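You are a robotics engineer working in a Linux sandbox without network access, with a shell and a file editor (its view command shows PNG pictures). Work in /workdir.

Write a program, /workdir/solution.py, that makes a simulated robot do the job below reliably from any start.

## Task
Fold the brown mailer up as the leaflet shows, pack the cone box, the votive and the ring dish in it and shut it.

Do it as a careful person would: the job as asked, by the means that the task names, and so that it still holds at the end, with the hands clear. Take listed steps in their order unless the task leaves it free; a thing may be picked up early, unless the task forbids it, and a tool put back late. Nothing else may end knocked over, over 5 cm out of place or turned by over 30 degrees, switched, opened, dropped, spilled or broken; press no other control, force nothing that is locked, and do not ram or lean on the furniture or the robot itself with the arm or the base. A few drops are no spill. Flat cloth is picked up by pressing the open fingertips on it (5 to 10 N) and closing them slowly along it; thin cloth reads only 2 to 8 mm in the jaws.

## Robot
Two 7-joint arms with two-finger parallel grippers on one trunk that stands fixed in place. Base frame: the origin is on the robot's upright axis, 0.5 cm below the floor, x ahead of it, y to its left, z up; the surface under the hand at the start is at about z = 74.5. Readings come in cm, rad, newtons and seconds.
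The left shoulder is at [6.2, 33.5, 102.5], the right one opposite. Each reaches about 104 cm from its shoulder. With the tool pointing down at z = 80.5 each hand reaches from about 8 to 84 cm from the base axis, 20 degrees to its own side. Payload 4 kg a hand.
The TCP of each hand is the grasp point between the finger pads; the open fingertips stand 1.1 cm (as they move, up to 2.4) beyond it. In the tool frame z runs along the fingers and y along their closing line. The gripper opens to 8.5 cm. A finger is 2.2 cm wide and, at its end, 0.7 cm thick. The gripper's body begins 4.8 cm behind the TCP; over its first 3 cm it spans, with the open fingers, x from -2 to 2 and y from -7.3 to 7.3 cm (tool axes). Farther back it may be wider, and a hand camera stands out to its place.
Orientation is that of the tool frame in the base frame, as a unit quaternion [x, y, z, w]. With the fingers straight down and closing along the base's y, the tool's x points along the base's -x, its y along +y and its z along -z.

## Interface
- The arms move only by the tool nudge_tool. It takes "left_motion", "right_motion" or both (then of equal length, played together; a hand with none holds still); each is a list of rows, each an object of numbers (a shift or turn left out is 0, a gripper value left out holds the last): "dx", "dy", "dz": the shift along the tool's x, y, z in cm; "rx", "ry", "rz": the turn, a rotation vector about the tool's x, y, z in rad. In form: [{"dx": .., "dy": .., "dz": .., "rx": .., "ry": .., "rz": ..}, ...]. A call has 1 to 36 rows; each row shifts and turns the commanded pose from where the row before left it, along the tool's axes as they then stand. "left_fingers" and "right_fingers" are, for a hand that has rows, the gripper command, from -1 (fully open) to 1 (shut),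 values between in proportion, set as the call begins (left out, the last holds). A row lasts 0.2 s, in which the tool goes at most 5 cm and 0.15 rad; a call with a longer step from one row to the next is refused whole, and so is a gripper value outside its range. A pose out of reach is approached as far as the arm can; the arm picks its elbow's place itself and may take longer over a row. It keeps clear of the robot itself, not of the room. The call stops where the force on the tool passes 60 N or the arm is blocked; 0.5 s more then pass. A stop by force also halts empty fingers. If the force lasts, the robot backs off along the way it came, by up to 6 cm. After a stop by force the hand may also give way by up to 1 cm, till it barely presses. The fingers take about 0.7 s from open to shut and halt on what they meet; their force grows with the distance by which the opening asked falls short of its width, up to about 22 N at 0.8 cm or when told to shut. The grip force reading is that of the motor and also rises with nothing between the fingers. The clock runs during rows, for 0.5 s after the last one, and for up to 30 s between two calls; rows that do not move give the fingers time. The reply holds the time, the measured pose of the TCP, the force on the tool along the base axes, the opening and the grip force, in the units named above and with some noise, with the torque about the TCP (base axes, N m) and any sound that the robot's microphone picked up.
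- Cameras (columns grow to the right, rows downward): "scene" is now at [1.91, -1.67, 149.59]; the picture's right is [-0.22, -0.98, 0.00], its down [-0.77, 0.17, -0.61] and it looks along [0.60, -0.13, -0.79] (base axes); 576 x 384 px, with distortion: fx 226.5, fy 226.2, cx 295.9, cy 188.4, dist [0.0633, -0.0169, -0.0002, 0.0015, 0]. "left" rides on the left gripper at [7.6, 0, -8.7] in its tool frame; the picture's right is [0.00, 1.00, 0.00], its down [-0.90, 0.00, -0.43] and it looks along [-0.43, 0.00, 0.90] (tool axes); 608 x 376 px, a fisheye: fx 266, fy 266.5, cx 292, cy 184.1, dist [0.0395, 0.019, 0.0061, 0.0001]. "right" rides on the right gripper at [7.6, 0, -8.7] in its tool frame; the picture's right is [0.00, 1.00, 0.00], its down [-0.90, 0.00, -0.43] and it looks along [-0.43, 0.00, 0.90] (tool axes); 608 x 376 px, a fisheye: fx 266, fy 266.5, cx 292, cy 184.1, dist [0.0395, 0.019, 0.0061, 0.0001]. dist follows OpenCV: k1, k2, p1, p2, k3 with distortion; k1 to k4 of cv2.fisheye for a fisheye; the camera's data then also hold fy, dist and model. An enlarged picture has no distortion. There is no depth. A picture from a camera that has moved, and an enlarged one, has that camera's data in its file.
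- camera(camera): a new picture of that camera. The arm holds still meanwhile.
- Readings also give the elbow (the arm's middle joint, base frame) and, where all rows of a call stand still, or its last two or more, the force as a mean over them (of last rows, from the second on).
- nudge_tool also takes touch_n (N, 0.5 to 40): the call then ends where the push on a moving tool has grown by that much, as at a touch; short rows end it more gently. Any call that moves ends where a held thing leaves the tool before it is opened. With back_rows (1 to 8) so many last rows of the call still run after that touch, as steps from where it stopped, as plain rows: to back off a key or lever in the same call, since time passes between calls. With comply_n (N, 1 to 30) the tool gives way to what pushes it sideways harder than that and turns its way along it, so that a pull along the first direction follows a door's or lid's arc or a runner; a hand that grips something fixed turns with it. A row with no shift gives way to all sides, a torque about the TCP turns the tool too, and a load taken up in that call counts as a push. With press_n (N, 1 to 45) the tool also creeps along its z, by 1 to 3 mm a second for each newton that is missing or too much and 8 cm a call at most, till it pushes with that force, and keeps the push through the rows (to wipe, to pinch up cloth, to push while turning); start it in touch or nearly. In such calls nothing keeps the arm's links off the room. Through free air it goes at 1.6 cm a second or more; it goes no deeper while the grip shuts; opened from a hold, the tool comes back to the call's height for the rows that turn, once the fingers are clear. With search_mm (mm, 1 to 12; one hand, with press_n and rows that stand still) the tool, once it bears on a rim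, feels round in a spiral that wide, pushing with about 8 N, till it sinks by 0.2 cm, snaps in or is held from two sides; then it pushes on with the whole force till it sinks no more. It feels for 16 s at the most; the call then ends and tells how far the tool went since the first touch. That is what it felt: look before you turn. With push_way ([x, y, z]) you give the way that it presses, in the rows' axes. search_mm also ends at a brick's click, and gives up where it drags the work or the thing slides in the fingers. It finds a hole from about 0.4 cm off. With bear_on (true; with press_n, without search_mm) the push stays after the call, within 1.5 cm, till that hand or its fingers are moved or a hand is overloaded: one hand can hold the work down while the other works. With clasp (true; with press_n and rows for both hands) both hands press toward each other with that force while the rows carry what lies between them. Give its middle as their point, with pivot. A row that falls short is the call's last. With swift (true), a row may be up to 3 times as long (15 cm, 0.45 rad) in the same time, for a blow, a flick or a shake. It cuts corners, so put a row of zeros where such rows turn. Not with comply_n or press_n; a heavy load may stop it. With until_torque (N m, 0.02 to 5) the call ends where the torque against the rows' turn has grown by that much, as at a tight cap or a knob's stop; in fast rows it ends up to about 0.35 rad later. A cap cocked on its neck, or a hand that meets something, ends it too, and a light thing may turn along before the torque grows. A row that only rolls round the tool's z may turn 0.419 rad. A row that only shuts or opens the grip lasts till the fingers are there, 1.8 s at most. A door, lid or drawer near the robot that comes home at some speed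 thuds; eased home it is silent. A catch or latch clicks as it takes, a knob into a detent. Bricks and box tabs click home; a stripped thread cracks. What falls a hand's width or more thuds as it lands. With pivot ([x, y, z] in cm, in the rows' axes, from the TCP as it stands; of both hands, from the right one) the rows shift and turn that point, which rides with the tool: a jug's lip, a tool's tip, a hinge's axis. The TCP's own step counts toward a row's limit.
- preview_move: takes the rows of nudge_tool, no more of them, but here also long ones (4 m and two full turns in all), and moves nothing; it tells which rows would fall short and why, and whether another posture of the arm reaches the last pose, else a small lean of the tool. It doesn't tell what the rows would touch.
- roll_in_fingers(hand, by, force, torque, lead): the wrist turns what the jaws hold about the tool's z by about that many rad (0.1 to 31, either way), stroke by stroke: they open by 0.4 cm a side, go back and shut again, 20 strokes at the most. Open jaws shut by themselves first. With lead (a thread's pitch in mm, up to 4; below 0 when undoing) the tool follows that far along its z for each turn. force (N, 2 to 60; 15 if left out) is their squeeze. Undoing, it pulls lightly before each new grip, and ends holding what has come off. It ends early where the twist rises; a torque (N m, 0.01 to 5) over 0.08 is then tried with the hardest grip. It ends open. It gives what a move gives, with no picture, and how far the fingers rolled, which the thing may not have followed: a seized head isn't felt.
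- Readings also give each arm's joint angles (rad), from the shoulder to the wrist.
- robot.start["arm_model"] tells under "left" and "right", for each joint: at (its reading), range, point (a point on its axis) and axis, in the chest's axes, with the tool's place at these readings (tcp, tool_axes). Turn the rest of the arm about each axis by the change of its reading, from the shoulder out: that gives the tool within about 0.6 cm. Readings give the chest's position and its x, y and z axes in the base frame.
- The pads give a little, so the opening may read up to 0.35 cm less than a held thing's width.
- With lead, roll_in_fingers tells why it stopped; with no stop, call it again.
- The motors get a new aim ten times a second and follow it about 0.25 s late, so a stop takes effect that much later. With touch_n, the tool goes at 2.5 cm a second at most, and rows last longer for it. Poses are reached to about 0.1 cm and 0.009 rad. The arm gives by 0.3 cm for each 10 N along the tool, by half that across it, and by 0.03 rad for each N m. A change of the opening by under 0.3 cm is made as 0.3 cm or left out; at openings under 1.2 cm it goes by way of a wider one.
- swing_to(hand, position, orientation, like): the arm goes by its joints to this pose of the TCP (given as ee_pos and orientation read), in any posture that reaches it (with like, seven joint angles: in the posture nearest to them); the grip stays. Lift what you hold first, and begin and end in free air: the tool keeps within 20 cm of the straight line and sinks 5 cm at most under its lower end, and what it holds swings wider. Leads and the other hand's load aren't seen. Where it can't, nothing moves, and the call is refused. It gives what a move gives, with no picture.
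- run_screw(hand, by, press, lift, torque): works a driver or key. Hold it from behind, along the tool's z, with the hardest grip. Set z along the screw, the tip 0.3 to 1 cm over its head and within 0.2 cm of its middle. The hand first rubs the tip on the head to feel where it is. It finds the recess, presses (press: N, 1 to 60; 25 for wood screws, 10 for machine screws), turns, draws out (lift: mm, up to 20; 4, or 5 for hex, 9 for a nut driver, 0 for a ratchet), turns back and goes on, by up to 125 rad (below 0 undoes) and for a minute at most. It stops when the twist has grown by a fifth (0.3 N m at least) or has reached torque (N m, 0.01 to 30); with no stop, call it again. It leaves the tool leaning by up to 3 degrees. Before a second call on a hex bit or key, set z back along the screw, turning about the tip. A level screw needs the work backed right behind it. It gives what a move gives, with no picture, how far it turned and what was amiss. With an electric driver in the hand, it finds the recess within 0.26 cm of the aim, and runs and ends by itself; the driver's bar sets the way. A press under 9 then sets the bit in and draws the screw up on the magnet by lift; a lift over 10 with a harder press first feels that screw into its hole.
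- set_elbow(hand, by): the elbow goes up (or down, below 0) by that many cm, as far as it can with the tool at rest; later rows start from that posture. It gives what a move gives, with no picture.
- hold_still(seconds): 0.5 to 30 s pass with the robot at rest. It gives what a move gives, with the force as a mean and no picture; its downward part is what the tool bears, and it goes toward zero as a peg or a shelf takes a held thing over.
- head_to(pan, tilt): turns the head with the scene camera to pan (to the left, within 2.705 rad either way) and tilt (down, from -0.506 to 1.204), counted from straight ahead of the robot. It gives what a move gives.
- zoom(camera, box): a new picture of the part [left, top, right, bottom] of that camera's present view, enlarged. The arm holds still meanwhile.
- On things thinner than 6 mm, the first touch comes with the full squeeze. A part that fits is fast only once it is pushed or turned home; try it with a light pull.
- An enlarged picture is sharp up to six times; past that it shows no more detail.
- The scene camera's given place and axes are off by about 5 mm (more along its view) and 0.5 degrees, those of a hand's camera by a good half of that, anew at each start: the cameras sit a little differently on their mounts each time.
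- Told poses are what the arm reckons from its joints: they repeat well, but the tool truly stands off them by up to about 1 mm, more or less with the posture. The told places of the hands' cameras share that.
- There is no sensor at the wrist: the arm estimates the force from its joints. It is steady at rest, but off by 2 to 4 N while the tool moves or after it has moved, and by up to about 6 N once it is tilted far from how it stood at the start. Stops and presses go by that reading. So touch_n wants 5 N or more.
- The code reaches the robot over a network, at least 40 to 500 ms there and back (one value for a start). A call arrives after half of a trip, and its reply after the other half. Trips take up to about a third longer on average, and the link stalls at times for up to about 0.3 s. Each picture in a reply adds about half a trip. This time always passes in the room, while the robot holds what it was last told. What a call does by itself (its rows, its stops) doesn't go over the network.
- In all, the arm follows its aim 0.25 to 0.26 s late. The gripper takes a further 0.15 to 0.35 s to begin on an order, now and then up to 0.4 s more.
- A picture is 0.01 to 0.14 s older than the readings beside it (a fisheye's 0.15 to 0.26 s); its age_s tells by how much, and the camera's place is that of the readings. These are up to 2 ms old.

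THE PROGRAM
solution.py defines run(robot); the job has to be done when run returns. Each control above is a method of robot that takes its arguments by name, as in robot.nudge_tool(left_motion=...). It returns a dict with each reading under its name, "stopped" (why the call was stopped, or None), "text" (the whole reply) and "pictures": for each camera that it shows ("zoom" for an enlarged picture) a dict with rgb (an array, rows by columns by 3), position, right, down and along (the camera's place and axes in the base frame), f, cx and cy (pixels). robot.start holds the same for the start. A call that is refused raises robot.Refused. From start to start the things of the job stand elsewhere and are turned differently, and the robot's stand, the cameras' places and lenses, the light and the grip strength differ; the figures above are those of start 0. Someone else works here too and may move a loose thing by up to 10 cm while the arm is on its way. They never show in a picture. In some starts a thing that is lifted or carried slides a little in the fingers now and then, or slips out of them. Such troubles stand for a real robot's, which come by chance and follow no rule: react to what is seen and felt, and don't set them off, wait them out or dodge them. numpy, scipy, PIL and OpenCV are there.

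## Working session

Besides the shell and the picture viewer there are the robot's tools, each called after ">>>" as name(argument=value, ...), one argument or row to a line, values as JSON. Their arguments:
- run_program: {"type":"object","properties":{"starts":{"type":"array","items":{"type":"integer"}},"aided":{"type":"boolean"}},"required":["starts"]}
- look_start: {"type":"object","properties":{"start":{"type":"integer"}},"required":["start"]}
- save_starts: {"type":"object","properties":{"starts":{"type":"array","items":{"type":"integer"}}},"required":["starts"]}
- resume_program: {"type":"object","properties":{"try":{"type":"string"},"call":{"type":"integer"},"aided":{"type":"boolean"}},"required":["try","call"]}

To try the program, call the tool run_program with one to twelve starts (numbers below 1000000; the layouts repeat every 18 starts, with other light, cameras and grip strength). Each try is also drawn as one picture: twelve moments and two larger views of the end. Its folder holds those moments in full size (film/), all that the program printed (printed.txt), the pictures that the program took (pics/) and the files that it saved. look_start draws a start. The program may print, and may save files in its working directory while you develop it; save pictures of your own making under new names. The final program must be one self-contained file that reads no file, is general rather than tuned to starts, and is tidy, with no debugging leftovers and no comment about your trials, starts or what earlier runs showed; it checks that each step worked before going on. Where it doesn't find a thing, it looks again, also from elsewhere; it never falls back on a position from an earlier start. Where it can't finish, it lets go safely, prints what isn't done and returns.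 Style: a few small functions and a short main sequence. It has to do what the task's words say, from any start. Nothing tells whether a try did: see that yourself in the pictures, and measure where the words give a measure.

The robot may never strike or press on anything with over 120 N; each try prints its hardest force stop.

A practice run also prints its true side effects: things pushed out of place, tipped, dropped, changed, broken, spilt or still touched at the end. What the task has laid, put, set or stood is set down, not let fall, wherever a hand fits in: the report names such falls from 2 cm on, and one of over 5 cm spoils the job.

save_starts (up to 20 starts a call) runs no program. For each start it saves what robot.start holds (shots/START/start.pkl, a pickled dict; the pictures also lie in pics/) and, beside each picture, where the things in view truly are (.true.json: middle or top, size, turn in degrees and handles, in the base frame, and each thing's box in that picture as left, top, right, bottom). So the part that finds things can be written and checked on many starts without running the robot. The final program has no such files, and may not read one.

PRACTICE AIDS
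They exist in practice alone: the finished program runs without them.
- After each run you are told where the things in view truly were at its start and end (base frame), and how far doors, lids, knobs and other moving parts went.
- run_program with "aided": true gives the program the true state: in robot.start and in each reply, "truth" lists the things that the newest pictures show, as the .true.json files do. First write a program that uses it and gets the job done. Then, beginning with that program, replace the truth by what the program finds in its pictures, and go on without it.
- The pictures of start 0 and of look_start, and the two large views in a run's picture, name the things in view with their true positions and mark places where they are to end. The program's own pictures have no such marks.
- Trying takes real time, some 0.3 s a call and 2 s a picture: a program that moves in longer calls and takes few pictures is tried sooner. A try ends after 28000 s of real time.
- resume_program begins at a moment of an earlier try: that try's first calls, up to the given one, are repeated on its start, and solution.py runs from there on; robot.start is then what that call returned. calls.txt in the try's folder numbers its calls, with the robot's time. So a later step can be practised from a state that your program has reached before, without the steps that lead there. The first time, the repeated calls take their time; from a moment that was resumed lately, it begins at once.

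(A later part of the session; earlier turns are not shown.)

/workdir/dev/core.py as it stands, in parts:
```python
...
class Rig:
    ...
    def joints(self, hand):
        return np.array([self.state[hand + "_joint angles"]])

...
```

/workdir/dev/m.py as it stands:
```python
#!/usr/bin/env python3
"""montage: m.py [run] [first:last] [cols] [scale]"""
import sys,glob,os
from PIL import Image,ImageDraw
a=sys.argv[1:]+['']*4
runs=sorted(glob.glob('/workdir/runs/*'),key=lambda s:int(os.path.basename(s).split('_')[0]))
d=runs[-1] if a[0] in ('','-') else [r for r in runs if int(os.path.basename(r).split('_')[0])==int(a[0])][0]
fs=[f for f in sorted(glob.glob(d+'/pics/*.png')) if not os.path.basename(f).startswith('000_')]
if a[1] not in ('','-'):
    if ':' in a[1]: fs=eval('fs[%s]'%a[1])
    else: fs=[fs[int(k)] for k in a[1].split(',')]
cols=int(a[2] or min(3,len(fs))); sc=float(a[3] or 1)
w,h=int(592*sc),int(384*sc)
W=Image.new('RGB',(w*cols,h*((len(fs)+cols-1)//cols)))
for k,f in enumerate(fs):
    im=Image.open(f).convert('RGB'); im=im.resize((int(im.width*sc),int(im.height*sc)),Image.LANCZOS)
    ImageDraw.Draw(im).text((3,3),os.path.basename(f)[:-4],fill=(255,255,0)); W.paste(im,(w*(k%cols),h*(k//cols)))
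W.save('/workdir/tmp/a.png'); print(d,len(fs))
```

```bash
cd /workdir; dev/l | awk '/^19[0-9] /{p=1} p' | grep -E '=|^ |pick|put' | grep -v -E 'room|File|~' | cut -c1-170
```

```text
194 hold_wall T l[2.2,8.8,0.6]w1.27/0 F[0,1,1] bw=89 M=-0.2,0.2,0.2y0t0
195 pinch G l[2.2,8.9,0.7]w0.32/17 F[1,2,-0] lbe=99 M=0.0,0.2,0.2y0t0
196 hold_wall P l[2.3,8.7,0.6]w0.32/17 F[-8,12,30] bw=90 rbe=90
198 let_go G r[1.2,-9.1,3.1]w3.00/0 F[0,-0,1] M=0.0,0.0,0.2y0t0
199 let_go  r[1.2,-9.1,27.0]w3.00/0 F[-0,-1,1] M=0.0,0.2,0.2y0t0
205 slide  l[7.6,15.6,0.7]w0.32/17 F[-3,-6,14] bw=88 fw=78 lbe=91 lfe=87 low=27 l=1 M=6.8,6.0,0.5y8t1
206 slide P l[2.3,8.8,0.6]w0.32/18 F[-8,-1,30] bw=89 M=1.2,-0.8,0.2y8t0
209 park S r[0.0,-22.0,28.9]w0.00/18 F[-1,-0,2] M=1.2,-0.5,0.2y8t0
213 fold_front_ear  r[-1.1,-20.7,29.1]w0.00/18 F[-1,-0,2] low=26 M=2.0,0.5,0.2y2t0
215 fold_front_ear S r[-3.6,-18.6,28.5]w0.00/18 F[-1,-2,1] M=2.2,0.5,0.2y2t0
217 fold_front_ear S r[-8.5,-14.0,27.5]w0.00/18 F[-1,-3,2] M=2.0,0.5,0.2y2t0
218 fold_front_ear S r[-10.8,-11.6,27.0]w0.00/18 F[-1,-1,0] M=2.2,0.5,0.2y2t0
219 fold_front_ear  r[-10.4,-11.5,2.1]w0.00/18 F[1,0,-0] row=0 M=2.0,0.5,0.2y2t0
220 fold_front_ear  r[-2.2,-7.1,2.0]w0.00/18 F[-0,-2,1] fw=71 rfe=154 M=2.2,0.5,0.2y2t0
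221 fold_front_ear  r[-3.1,-5.8,2.0]w0.00/17 F[2,-2,1] fw=66 rfe=172 M=2.0,0.5,0.2y2t0
223 fold_front_ear  r[-3.1,-12.5,2.0]w0.00/18 F[-0,1,1] rfe=102
230 fold_front_ear  r[-7.3,-6.1,5.0]w0.00/18 F[-3,-1,0] fw=70
  check fold_front_ear -1.00
  edge 0.02 z -0.03 bite 0.15 missing 9.0
  edge 0.01 z -0.02 bite 0.60 missing 4.8
  edge -0.01 z -0.02 bite 0.84 missing 2.5
  edge -0.01 z -0.02 bite 0.96 missing 0.9
244 pry  r[-0.9,-19.8,5.1]w0.00/18 F[0,-4,2] riw=49 row=3 rwt=12 M=2.0,0.8,0.2y1t0
245 pry W l[4.1,9.7,0.6]w0.32/17 F[0,1,30] r[-0.9,-19.8,5.1]w0.00/12 F[1,-4,2] riw=48 M=2.0,0.5,0.2y1t0
246 pry  r[-1.0,-24.1,2.1]w0.00/18 F[-1,1,1] riw=24 row=0 rwt=1
247 crease  r[-0.9,-8.7,10.5]w0.00/12 F[1,-3,3] riw=56 row=68 rwt=13
248 crease W l[4.1,9.7,0.6]w0.32/17 F[0,0,30] r[-0.9,-8.7,10.5]w0.00/13 F[1,-3,3] rwt=12
249 crease  r[-0.9,-20.8,7.4]w0.00/18 F[-0,-0,2] riw=30 row=36 rwt=1
  check crease_side -1.00
253 roll_side G r[-0.9,-20.9,27.0]w0.00/18 F[-1,-2,2] lbe=92
257 roll_side  r[0.0,-5.9,6.5]w0.00/12 F[-10,-7,43] lbe=91 rbe=126 rfe=101 riw=88 row=91 rwt=16
258 roll_side W l[4.1,9.7,0.6]w0.32/17 F[2,-1,28] r[0.1,-5.7,6.2]w0.00/18 F[-7,-4,37] fw=71 rbe=136 rfe=98 row=92 rwt=21
259 roll_side  r[0.0,-5.6,25.0]w0.00/18 F[-0,-2,1] lbe=92
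262 roll_side S r[-0.9,-12.7,26.4]w5.75/0 F[-2,-0,0] rbe=92
263 roll_side S r[-0.6,-16.2,26.8]w5.75/0 F[-0,0,0] rfe=97
265 roll_side  r[0.0,-19.8,8.4]w5.75/0 F[-0,-1,0] riw=51 row=51 rwt=8
266 roll_side  r[0.0,-8.4,6.0]w5.91/2 F[0,-1,7] rfe=96 riw=94 row=90 rwt=15
267 roll_side  r[0.1,-7.7,5.7]w5.99/1 F[0,-2,5] rfe=95 riw=95
268 roll_side G r[0.0,-7.6,5.6]w5.00/2 F[1,0,6] rfe=90 riw=102 row=89 rwt=13
269 roll_side  r[0.2,-6.9,4.4]w5.37/4 F[4,5,10] fw=72 rfe=89 riw=108 row=90 rwt=14
270 roll_side G r[0.2,-7.0,4.4]w5.21/12 F[3,5,10] fw=73 riw=109 rwt=16
271 roll_side  r[0.7,-6.8,3.5]w5.99/11 F[-3,11,13] rwt=18 M=2.0,0.5,0.2y2t0
272 roll_side G r[0.6,-6.9,3.4]w5.67/11 F[-4,9,13] fw=75 riw=112 rwt=21
273 roll_side  r[0.8,-7.8,9.3]w3.97/2 F[-0,-2,-0] rfe=88 riw=79 row=69 rwt=10
   ! stopped in row 3 (right hand): the held thing left the tool; the commanded pose is now the measured one
274 roll_side  r[0.9,-7.9,26.1]w3.21/0 F[0,-0,0] M=2.0,0.5,0.2y1t0
275 roll_side G r[1.0,-7.9,26.0]w0.00/17 F[1,1,1] lbe=91 M=2.0,0.5,0.2y2t0
278 roll_side  r[0.1,-21.1,6.5]w0.00/17 F[-1,-1,1] riw=65 row=52 rwt=8
279 roll_side  r[0.1,-5.6,4.7]w0.00/17 F[-2,1,9] rfe=89 riw=113 row=90 rwt=18
280 roll_side W l[4.1,9.7,0.6]w0.32/17 F[0,0,30] r[0.1,-5.6,4.5]w0.00/16 F[-1,1,6] fw=76 riw=114 rwt=21
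284 roll_side S r[0.0,-19.9,27.4]w5.83/0 F[-1,-1,1] rfe=88
285 roll_side  r[0.0,-20.0,8.3]w5.83/0 F[-0,2,2] riw=67 row=52 rwt=8
286 roll_side  r[0.0,-8.7,5.5]w5.89/0 F[-0,-0,2] rfe=91 riw=104 row=90 rwt=15
287 roll_side  r[0.0,-7.8,5.4]w5.83/0 F[-1,-3,1] riw=102 row=87 rwt=14
288 roll_side G r[0.0,-7.5,5.3]w4.91/2 F[-1,2,1] rfe=88 riw=105 row=86
289 roll_side  r[0.0,-7.4,3.7]w4.89/0 F[1,-1,4] fw=77 rfe=89 riw=115 row=89 rwt=17
290 roll_side G r[0.0,-7.3,3.7]w4.13/1 F[1,0,1] rfe=90 riw=119 row=90 rwt=16
291 roll_side  r[0.8,-7.6,3.0]w4.24/4 F[-6,3,8] rwt=22
292 roll_side G r[0.9,-7.5,2.8]w3.65/9 F[-4,5,5] fw=78 riw=118 rwt=27
293 roll_side  r[2.8,-7.7,2.7]w3.48/6 F[-3,2,2] fw=79 low=25 riw=116 rwt=34 M=2.5,0.5,0.2y4t0
   ! stopped in row 4 (right hand): the held thing left the tool; the commanded pose is now the measured one
294 roll_side  r[3.1,-7.9,2.5]w3.40/5 F[-2,2,1] rwt=38 M=2.2,0.5,0.2y3t0
   ! stopped in row 2 (right hand): the held thing left the tool; the commanded pose is now the measured one
295 roll_side  r[3.2,-8.0,2.3]w3.27/1 F[-1,1,4] low=24 rwt=40
   ! stopped in row 2 (right hand): the held thing left the tool; the commanded pose is now the measured one
296 roll_side  r[3.3,-8.3,2.2]w3.35/3 F[-3,6,1] riw=117 rwt=42
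297 roll_side G r[3.4,-8.4,2.1]w2.32/3 F[-2,3,2] rbe=91 riw=122 rwt=44
298 roll_side  r[3.4,-8.6,2.0]w2.27/1 F[1,1,1] rwt=46
   ! stopped in row 1 (right hand): the held thing left the tool; the commanded pose is now the measured one
299 roll_side  r[3.4,-8.9,1.8]w2.27/2 F[-2,3,2] bw=88 rbe=90 riw=123 rwt=49
300 roll_side G r[3.5,-8.7,1.7]w1.49/2 F[-3,2,1] rwt=52
301 roll_side  r[3.5,-8.9,1.7]w1.49/2 F[-3,6,6] rwt=54
302 roll_side G r[3.5,-8.8,1.6]w1.05/8 F[-2,7,5] low=23 riw=121 rwt=58
303 roll_side  r[3.5,-8.8,1.6]w1.00/7 F[-2,7,9] riw=120 rwt=60
304 roll_side  r[3.5,-8.8,1.5]w1.05/8 F[-4,7,15] riw=119
305 roll_side  r[3.6,-8.8,1.5]w1.05/8 F[-6,8,21] rwt=61
306 roll_side  r[3.6,-8.8,1.5]w1.05/8 F[-7,8,27] low=22 riw=116 rwt=64
307 roll_side  r[3.6,-8.8,1.4]w1.05/8 F[-8,8,31] riw=112 rwt=68
308 roll_side  r[3.6,-8.9,1.4]w1.08/8 F[-9,9,36] riw=107 rwt=73
309 roll_side  r[3.6,-8.8,1.3]w1.08/9 F[-10,9,41] riw=100 rwt=80
   ! heard: click, click
310 roll_side  r[3.6,-8.8,1.2]w1.08/9 F[-11,9,46] riw=94 rwt=86
311 roll_side G r[3.5,-8.8,1.1]w1.08/20 F[-11,8,39] lbe=90 riw=91 rwt=89
312 roll_side W l[4.1,9.7,0.6]w0.35/17 F[2,-2,30] r[3.5,-8.8,1.1]w1.05/19 F[-10,10,43] low=21 riw=87 rwt=94
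313 roll_side  r[3.5,-8.9,1.1]w1.05/19 F[-1,1,2] riw=86
314 roll_side G r[3.5,-9.0,1.2]w3.00/0 F[1,-1,4] riw=87 rwt=93
315 roll_side  r[-0.1,-9.3,8.0]w3.00/0 F[1,-0,1] low=20 M=2.2,0.5,0.5y3t1
316 hold_wall  r[0.1,-9.2,27.0]w3.00/0 F[-1,-1,1] fw=88 l=0 M=2.2,0.5,0.5y2t1
317 hold_wall G r[0.1,-9.2,27.0]w3.51/0 F[-0,0,2] M=2.2,0.5,0.5y3t1
323 hold_wall  r[-1.9,-9.3,3.0]w3.51/0 F[2,-1,3] fw=87 M=2.2,0.5,0.2y3t0
324 hold_wall G r[-2.0,-9.1,2.8]w1.35/1 F[2,1,1] fw=86
325 hold_wall  r[-1.7,-9.1,2.8]w1.32/0 F[-1,-1,29] fw=89
326 hold_wall T r[-1.6,-9.1,2.8]w1.27/0 F[-2,-1,5] rwt=92
327 pinch G r[-1.6,-9.1,2.8]w1.05/22 F[-1,0,4] riw=88
328 hold_wall P r[-1.6,-9.1,2.8]w1.05/21 F[-10,-1,31] low=21
330 let_go G l[4.0,9.6,0.8]w3.13/0 F[0,-2,1] lbe=92
331 let_go  l[4.3,10.5,25.7]w3.00/0 F[1,1,-0] M=2.2,0.2,0.2y2t0
335 roll_side  l[0.0,21.0,6.5]w0.00/18 F[1,3,0] liw=29 low=30
336 roll_side  l[0.0,5.7,4.3]w0.00/18 F[-0,1,2] lfe=89 liw=114 low=86 lwt=19
337 roll_side W l[-0.1,5.7,4.3]w0.00/18 F[-0,1,1] r[-1.6,-9.1,2.8]w1.00/22 F[-7,-1,28] low=85 lwt=18
338 roll_side  l[-0.2,5.7,27.1]w0.00/18 F[-1,3,-1] lfe=88 M=2.2,0.2,0.2y1t0
340 roll_side S l[0.0,19.9,27.4]w5.83/0 F[1,0,-0] lbe=89
341 roll_side  l[0.0,20.0,8.4]w5.83/0 F[1,0,-1] liw=66 low=47 lwt=7 M=2.5,0.2,0.2y1t0
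342 roll_side  l[-0.1,8.6,5.5]w5.83/1 F[1,1,1] lfe=89 liw=104 low=84 lwt=14 M=2.2,0.2,0.2y1t0
343 roll_side  l[-0.1,7.9,5.5]w5.83/0 F[0,2,0] liw=103 lwt=13
344 roll_side G l[0.0,7.8,5.3]w4.81/0 F[0,1,0] liw=104 low=88
345 roll_side  l[-0.1,7.6,3.8]w4.83/1 F[0,3,1] lbe=90 lfe=90 liw=114 low=90 lwt=15
346 roll_side G l[0.0,7.9,3.7]w4.05/4 F[1,6,3] liw=120 M=2.5,0.2,0.2y1t0
347 roll_side  l[0.9,8.1,2.7]w3.89/1 F[1,-0,1] liw=128 low=89 lwt=16
   ! stopped in row 3 (left hand): the held thing left the tool; the commanded pose is now the measured one
348 roll_side  l[1.0,8.0,2.7]w4.13/1 F[-1,1,1] liw=127 lwt=15 M=2.5,0.2,0.2y2t0
349 roll_side G l[1.1,8.3,2.7]w3.27/4 F[-1,5,3] liw=134 low=90 M=2.5,0.2,0.2y1t0
350 roll_side  l[3.5,8.4,2.3]w3.13/1 F[1,0,2] fw=88 liw=138 lwt=16 M=2.5,0.2,0.2y0t0
351 roll_side G l[3.5,8.6,2.3]w2.59/8 F[-1,2,2] liw=135 lwt=23
352 roll_side  l[3.5,8.7,2.2]w2.43/6 F[-1,0,6] fw=89 liw=134 lwt=26
353 roll_side G l[3.4,9.0,2.0]w1.92/11 F[-1,3,3] liw=130 lwt=37
354 roll_side  l[3.4,9.1,1.9]w1.67/6 F[-0,2,5] liw=128 lwt=43
355 roll_side G l[3.5,9.3,1.7]w1.19/12 F[-1,1,5] liw=125 lwt=51
356 roll_side  l[3.5,9.4,1.6]w1.05/9 F[-2,2,9] liw=122 lwt=56
357 roll_side  l[3.5,9.4,1.6]w0.97/8 F[-3,4,13] liw=120 lwt=59
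358 roll_side  l[3.4,9.5,1.6]w0.92/7 F[-4,5,18] liw=119 lwt=60
359 roll_side  l[3.5,9.5,1.5]w0.92/7 F[-4,6,23] liw=116 lwt=64
360 roll_side  l[3.5,9.5,1.4]w0.92/8 F[-5,6,25] liw=105 lwt=75
361 roll_side  l[3.4,9.5,1.3]w0.92/8 F[-6,7,31] liw=100 lwt=80
   ! heard: click, click
362 roll_side  l[3.4,9.5,1.3]w0.92/7 F[-6,8,33] liw=97 lwt=83
363 roll_side  l[3.3,9.5,1.2]w0.97/8 F[-1,1,3] liw=93 lwt=87 M=2.5,0.2,0.2y1t0
   ! stopped in row 2 (left hand): the held thing left the tool; the commanded pose is now the measured one
364 roll_side  l[3.3,9.5,1.2]w0.97/7 F[-1,2,6] liw=91 lwt=89
   ! stopped in row 11 (left hand): the held thing left the tool; the commanded pose is now the measured one
365 roll_side  l[3.3,9.5,1.2]w0.97/8 F[-1,1,5] liw=90 lwt=90
   ! stopped in row 11 (left hand): the held thing left the tool; the commanded pose is now the measured one
366 roll_side  l[3.3,9.5,1.2]w0.97/7 F[-1,3,7] lwt=91
   ! stopped in row 11 (left hand): the held thing left the tool; the commanded pose is now the measured one
367 roll_side  l[3.4,9.5,1.2]w0.92/8 F[-10,12,43] liw=89 M=2.5,0.2,0.2y0t0
368 roll_side G l[3.4,9.5,1.2]w0.97/22 F[-11,12,40] liw=88 lwt=92 M=2.5,0.2,0.2y1t0
369 roll_side W l[3.5,9.5,1.1]w0.97/22 F[-10,12,41] r[-1.6,-9.1,2.8]w0.97/21 F[-4,-2,30] liw=86 lwt=95
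371 roll_side G l[3.3,9.6,1.3]w3.05/0 F[1,2,4] lwt=93
372 roll_side  l[0.1,9.2,7.8]w3.05/0 F[1,2,-1] M=2.2,0.2,0.2y1t0
373 let_go  r[-1.6,-9.1,2.8]w0.97/22 F[-4,-2,10] M=2.2,0.2,0.2y0t0
374 let_go G r[-1.8,-9.1,2.9]w2.97/0 F[-1,1,0] rwt=91
375 let_go  r[-1.6,-9.0,26.6]w2.97/0 F[0,-1,1] bw=90
  box [2.05 0.03 0.  ] -0.038344866233383845 130
  search ring dish [ 70.54 -34.39  74.39] 0.99
389 pick  r[-2.0,-22.0,29.0]w0.00/18 F[0,-1,1] M=0.2,0.2,0.2y1t0
390 pick G r[-2.0,-22.1,29.1]w2.19/0 F[0,-1,1]
391 pick S r[-2.7,-21.8,28.6]w2.19/0 F[0,1,1]
392 pick S r[-3.0,-21.6,28.1]w2.19/0 F[-1,-0,0]
393 pick S r[-3.0,-21.7,27.5]w2.19/0 F[1,-1,0]
394 pick S r[-2.5,-22.0,27.0]w2.19/0 F[-0,-1,-0]
395 pick  r[-2.4,-22.1,9.5]w2.19/0 F[-1,0,1]
396 pick  r[10.3,-23.9,9.6]w2.19/0 F[0,-0,1]
  close look [ 11.29 -25.7    0.  ] 21.950766552793514 23 planned [ 11.15 -25.96   0.  ] 22.58999119552246
398 pick  r[10.4,-23.6,3.5]w2.19/0 F[1,-1,2]
399 pick T r[10.5,-23.6,1.3]w2.19/0 F[-1,-1,4]
400 pick G r[10.6,-23.5,1.3]w0.51/20 F[1,-0,4]
401 put  r[-2.4,-22.1,9.6]w0.49/19 F[-1,-1,0]
402 put  r[-2.3,-2.0,9.5]w0.49/20 F[0,-1,-0]
403 put  r[2.8,-2.0,1.9]w0.49/20 F[1,0,0]
404 put T r[2.8,-2.0,1.6]w0.49/20 F[-0,-0,2]
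405 put G r[2.8,-2.0,1.6]w1.67/0 F[-1,-0,2]
406 put  r[1.0,-2.0,4.1]w1.67/0 F[0,-1,1]
407 put  r[-2.5,-1.8,9.6]w1.67/0 F[0,-1,0]
  box [0.01 0.   0.  ] 0.1758151048152269 133
  search ring dish [ 58.59 -15.34  74.39] 0.51
421 park  l[0.0,22.1,29.0]w0.00/16 F[0,1,-2] M=0.2,0.2,0.2y0t0
  box [-0.02 -0.02  0.  ] -0.03259976568588757 142
  search votive [53.21 10.64 74.39] 0.99
433 pick  l[0.0,22.1,29.0]w0.00/16 F[-0,1,-1]
434 pick G l[0.0,22.1,29.0]w2.40/0 F[0,1,-1]
435 pick S l[-2.5,22.0,27.0]w2.40/0 F[2,1,-2]
436 pick  l[-2.5,21.9,9.6]w2.40/0 F[0,1,-0]
437 pick  l[1.6,19.0,9.6]w2.40/0 F[1,2,1]
  close look [ 1.43 21.5   0.  ] 5.38533330232947 20 planned [ 1.31 21.28  0.  ] 5.385333302330082
439 pick  l[1.6,19.1,3.5]w2.40/0 F[1,1,-1]
440 pick T l[1.8,19.2,1.4]w2.40/0 F[0,1,-1]
441 pick G l[1.7,19.1,1.5]w1.19/22 F[2,0,-0]
442 put  l[-2.6,21.9,9.6]w1.19/22 F[0,1,-2]
443 put  l[-2.5,1.9,9.5]w1.19/22 F[1,1,-2]
444 put  l[2.8,1.9,2.1]w1.19/22 F[1,1,-1]
445 put T l[2.8,1.9,1.8]w1.19/21 F[3,1,-0]
446 put G l[2.7,1.9,1.8]w2.43/0 F[3,1,-0]
447 put  l[1.0,2.0,4.2]w2.43/0 F[0,2,-1]
448 put  l[-2.5,1.9,9.6]w2.43/0 F[0,1,-1]
  box [ 0.02 -0.    0.  ] -0.05579370861512781 144
  search votive [57.07 -7.1  74.39] 0.47
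  box [-0.01  0.    0.  ] 0.044734035588853825 140
  search cone box [ 61.   -36.5   74.39] 0.70
472 pick  r[0.0,-22.0,29.0]w0.00/18 F[-0,-0,1]
473 pick G r[0.0,-22.3,30.3]w8.53/0 F[-0,-0,1]
474 pick S r[-2.5,-22.0,28.3]w8.53/0 F[-1,-0,1]
475 pick  r[-2.4,-21.9,9.6]w8.53/0 F[1,-0,1]
476 pick  r[1.4,-26.5,9.6]w8.53/0 F[1,-2,-0]
  close look [  1.5  -26.55   0.  ] -47.90669220089964 53 planned [  1.39 -26.58   0.  ] -46.958696351254936
478 pick  r[1.5,-26.5,3.5]w8.53/0 F[-1,-1,2]
479 pick T r[1.5,-26.5,1.1]w8.53/0 F[1,-1,2]
480 pick G r[1.6,-26.6,0.6]w6.83/22 F[-1,-1,4]
481 put  r[-2.3,-21.9,9.1]w6.83/21 F[-0,-1,1]
482 put  r[-2.2,0.1,9.0]w6.83/21 F[-1,-1,0]
483 put  r[-2.2,0.1,2.2]w6.89/22 F[-5,-2,15]
484 put T r[-2.2,0.2,1.3]w6.83/21 F[-2,-2,1]
485 put G r[-2.3,0.1,1.6]w7.99/0 F[-1,-0,0]
486 put  r[-3.0,0.2,4.6]w7.99/0 F[-0,-0,-0]
487 put  r[-2.5,0.0,9.4]w7.99/0 F[-1,-0,1]
  box [0.01 0.04 0.  ] -0.017951015598402398 143
  search cone box [44.5  18.5  74.39] 0.44
500 pick  l[-0.1,21.9,29.0]w0.00/16 F[-0,-0,-2]
501 pick G l[-0.1,22.2,30.2]w8.53/0 F[-0,-0,-1]
502 pick S l[-2.6,22.0,28.3]w8.53/0 F[-0,1,-1]
503 pick  l[-2.4,21.9,9.6]w8.53/0 F[0,1,-1]
504 pick  l[-5.8,30.5,9.6]w8.53/0 F[-1,1,-1]
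  close look [-5.86 30.54  0.  ] 77.41434399095483 0 planned [-5.86 30.54  0.  ] 77.41434399095482
506 pick G l[-5.7,30.7,8.3]w0.00/18 F[-0,1,-1]
507 put  l[-2.1,22.0,8.4]w0.00/18 F[-0,1,-2]
  box [ 0.02 -0.02  0.  ] -0.07236899468526242 147
  search cone box [44.5  18.5  74.39] 0.43
519 pick  l[0.0,22.0,29.1]w0.00/18 F[1,1,-2]
520 pick G l[-0.1,22.3,30.4]w8.53/0 F[1,1,-2]
521 pick S l[-2.5,22.0,28.3]w8.53/0 F[1,2,-0]
522 pick  l[-2.6,21.9,9.6]w8.53/0 F[0,1,0]
523 pick  l[-6.0,30.5,9.5]w8.53/0 F[1,-0,-0]
  close look [-5.91 30.55  0.  ] 77.48671298564014 0 planned [-5.91 30.55  0.  ] 77.48671298564012
525 pick G l[-5.9,30.8,8.4]w0.00/18 F[-2,1,-2]
526 put  l[-2.3,21.9,8.3]w0.00/18 F[-1,-0,-1]
  box [-0.02  0.01  0.  ] 0.05436206520831654 150
  search cone box [44.5  18.5  74.39] 0.43
538 pick  l[0.0,22.0,29.0]w0.00/18 F[-1,0,-1]
539 pick G l[0.0,22.2,30.3]w8.48/0 F[-1,0,-1]
540 pick S l[-2.5,22.0,28.3]w8.48/0 F[-0,1,0]
541 pick  l[-2.6,22.0,9.5]w8.48/0 F[0,1,-0]
542 pick  l[-5.9,30.5,9.5]w8.48/0 F[-1,0,-2]
  close look [-5.86 30.55  0.  ] 77.43235092043177 0 planned [-5.86 30.55  0.  ] 77.43235092043176
544 pick G l[-5.8,30.8,8.2]w0.00/15 F[-1,-0,-2]
545 put  l[-2.2,21.9,8.3]w0.00/14 F[-0,2,-1]
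  box [0.02 0.01 0.  ] 0.008111690249112161 147
  search cone box [44.5  18.5  74.39] 0.43
557 pick  l[0.0,22.0,28.9]w0.00/15 F[-0,2,0]
558 pick G l[0.0,22.3,30.2]w8.53/0 F[-0,1,0]
559 pick S l[-2.5,22.0,28.3]w8.53/0 F[1,1,-1]
560 pick  l[-2.5,21.9,9.7]w8.53/0 F[1,1,-2]
561 pick  l[-5.9,30.5,9.7]w8.53/0 F[1,0,-1]
  close look [-5.87 30.54  0.  ] 77.42423923018268 0 planned [-5.87 30.54  0.  ] 77.42423923018266
563 pick G l[-5.8,30.7,8.3]w0.00/18 F[0,-0,-2]
564 put  l[-2.3,22.0,8.4]w0.00/18 F[1,1,-1]
  box [-0.01 -0.03  0.  ] 0.023575803632197172 136
  search cone box [44.5  18.5  74.39] 0.43
576 pick  l[0.0,22.0,28.9]w0.00/18 F[1,2,-1]
577 pick G l[0.0,22.3,30.2]w8.48/0 F[0,1,-1]
578 pick S l[-2.5,22.0,28.3]w8.48/0 F[-0,2,-1]
579 pick  l[-2.4,21.9,9.6]w8.48/0 F[1,1,0]
580 pick  l[-5.8,30.5,9.6]w8.48/0 F[-0,1,-1]
  close look [-5.85 30.57  0.  ] 77.4006634265505 0 planned [-5.85 30.57  0.  ] 77.40066342655047
582 pick G l[-5.7,30.8,8.3]w0.00/17 F[0,-0,-1]
583 put  l[-2.2,22.0,8.3]w0.00/18 F[1,1,-1]
  box [0.   0.01 0.  ] 0.06450781104963285 145
  search cone box [44.5  18.5  74.39] 0.43
595 pick  l[0.0,22.0,29.0]w0.00/17 F[-1,1,-2]
596 pick G l[0.0,22.3,30.3]w8.48/0 F[-1,1,-1]
597 pick S l[-2.5,22.0,28.3]w8.48/0 F[-0,1,-1]
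598 pick  l[-2.4,21.9,9.6]w8.48/0 F[0,1,-0]
599 pick  l[-5.7,30.6,9.6]w8.48/0 F[0,1,0]
  close look [-5.82 30.57  0.  ] 77.33615561550086 0 planned [-5.82 30.57  0.  ] 77.33615561550084
601 pick G l[-5.7,30.9,8.3]w0.00/18 F[0,1,0]
602 put  l[-2.2,22.0,8.4]w0.00/18 F[0,-1,-0]
    try: trial(g)
    job(g, Eyes(g.robot))
    pack(rig, eyes, good)
    raise Trouble(f"the {good.shape.name} is not in the box")
```

```bash
cd /workdir && ls -l --time-style=full-iso solution.py runs/070_start0/log.txt runs/070_start0/film.png | cut -c30-; ls runs/070_start0/pics/*.png | wc -l; python3 dev/m.py 70 -4: 2 1
```

```text
809 1970-01-01 00:00:00.000000000 +0000 runs/070_start0/film.png
200 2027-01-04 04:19:50.892421725 +0000 runs/070_start0/log.txt
161 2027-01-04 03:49:47.136988850 +0000 solution.py
68
/workdir/runs/070_start0 4
```

View /workdir/tmp/a.png

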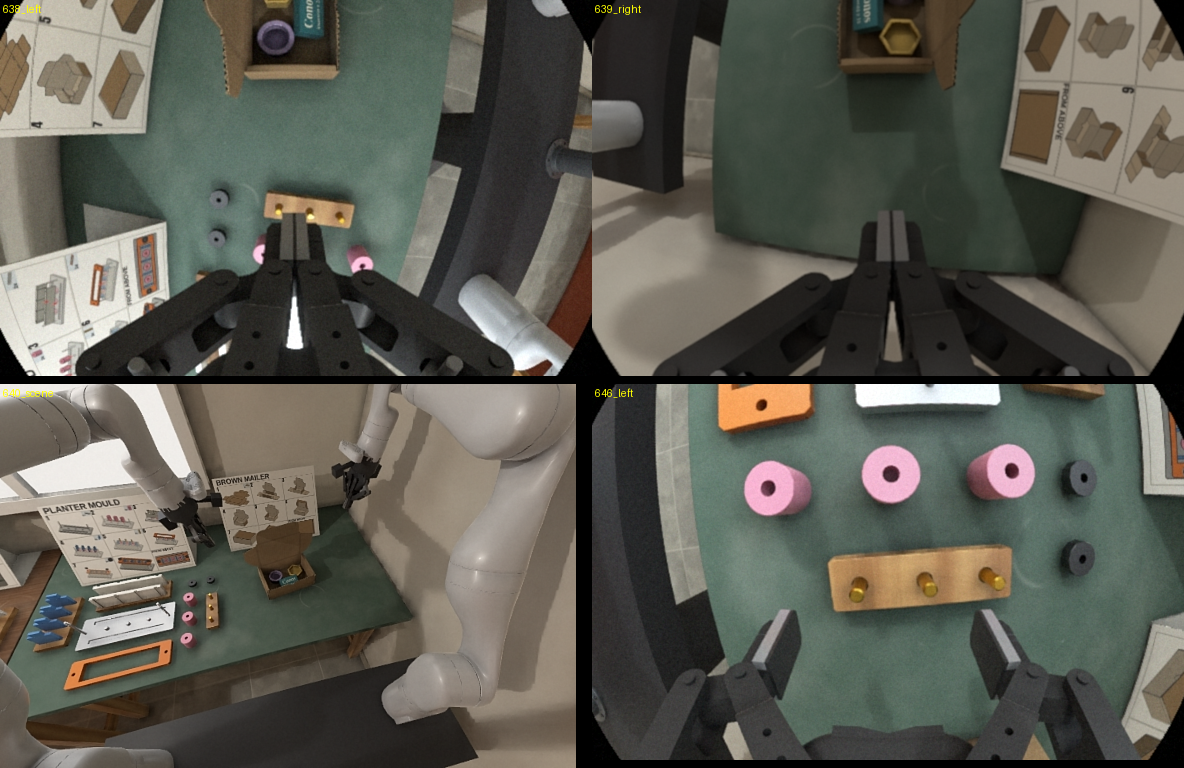

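```bash
cd /workdir; ls -l --time-style=full-iso runs/06[6-9]*/log.txt | cut -c30-; head -5 runs/070_start0/calls.txt; python3 - <<'EOF'
import re,collections
L=open('/workdir/runs/070_start0/calls.txt').read().strip().split('\n')
names={}
for l in open('/workdir/runs/070_start0/joints.txt'):
    w=l.split(); names[int(w[0])]=(w[1],w[2] if w[2]!='l' else 'move')
T=collections.Counter(); K=collections.Counter(); N=collections.Counter(); last=0
for l in L:
    m=re.match(r'\D*(\d+)\D.*?([\d.]+) s',l)
    if not m: continue
    n,t=int(m[1]),float(m[2]); a,b=names.get(n,('cam','cam')); T[a]+=t-last; K[b]+=t-last; N[b]+=1; last=t
print({k:round(v) for k,v in T.items()}); print({k:(round(v),N[k]) for k,v in K.items()})
EOF
```

```text
9 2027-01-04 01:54:35.226994520 +0000 runs/066_start0/log.txt
7 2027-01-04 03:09:16.094466892 +0000 runs/067_start0/log.txt
3 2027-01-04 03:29:02.871200832 +0000 runs/068_start0/log.txt
6 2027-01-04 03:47:16.069433978 +0000 runs/069_start0/log.txt
1 1.3 s nudge_tool
2 3.2 s nudge_tool
3 8.2 s swing_to
4 9.4 s nudge_tool
5 10.9 s nudge_tool
{'park': 266, 'survey': 46, 'cam': 18, 'hold_down': 40, 'pry': 178, 'crease': 85, 'fold_front_ear': 102, 'let_go': 32, 'hold_wall': 62, 'pinch': 6, 'raise_back_wall': 35, 'slide': 8, 'roll_side': 230, 'pick': 171, 'put': 75}
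{'move': (619, 294), 'G': (150, 104), 'S': (422, 96), 'cam': (18, 65), 'T': (56, 19), 'P': (12, 7), 'W': (76, 17)}
```

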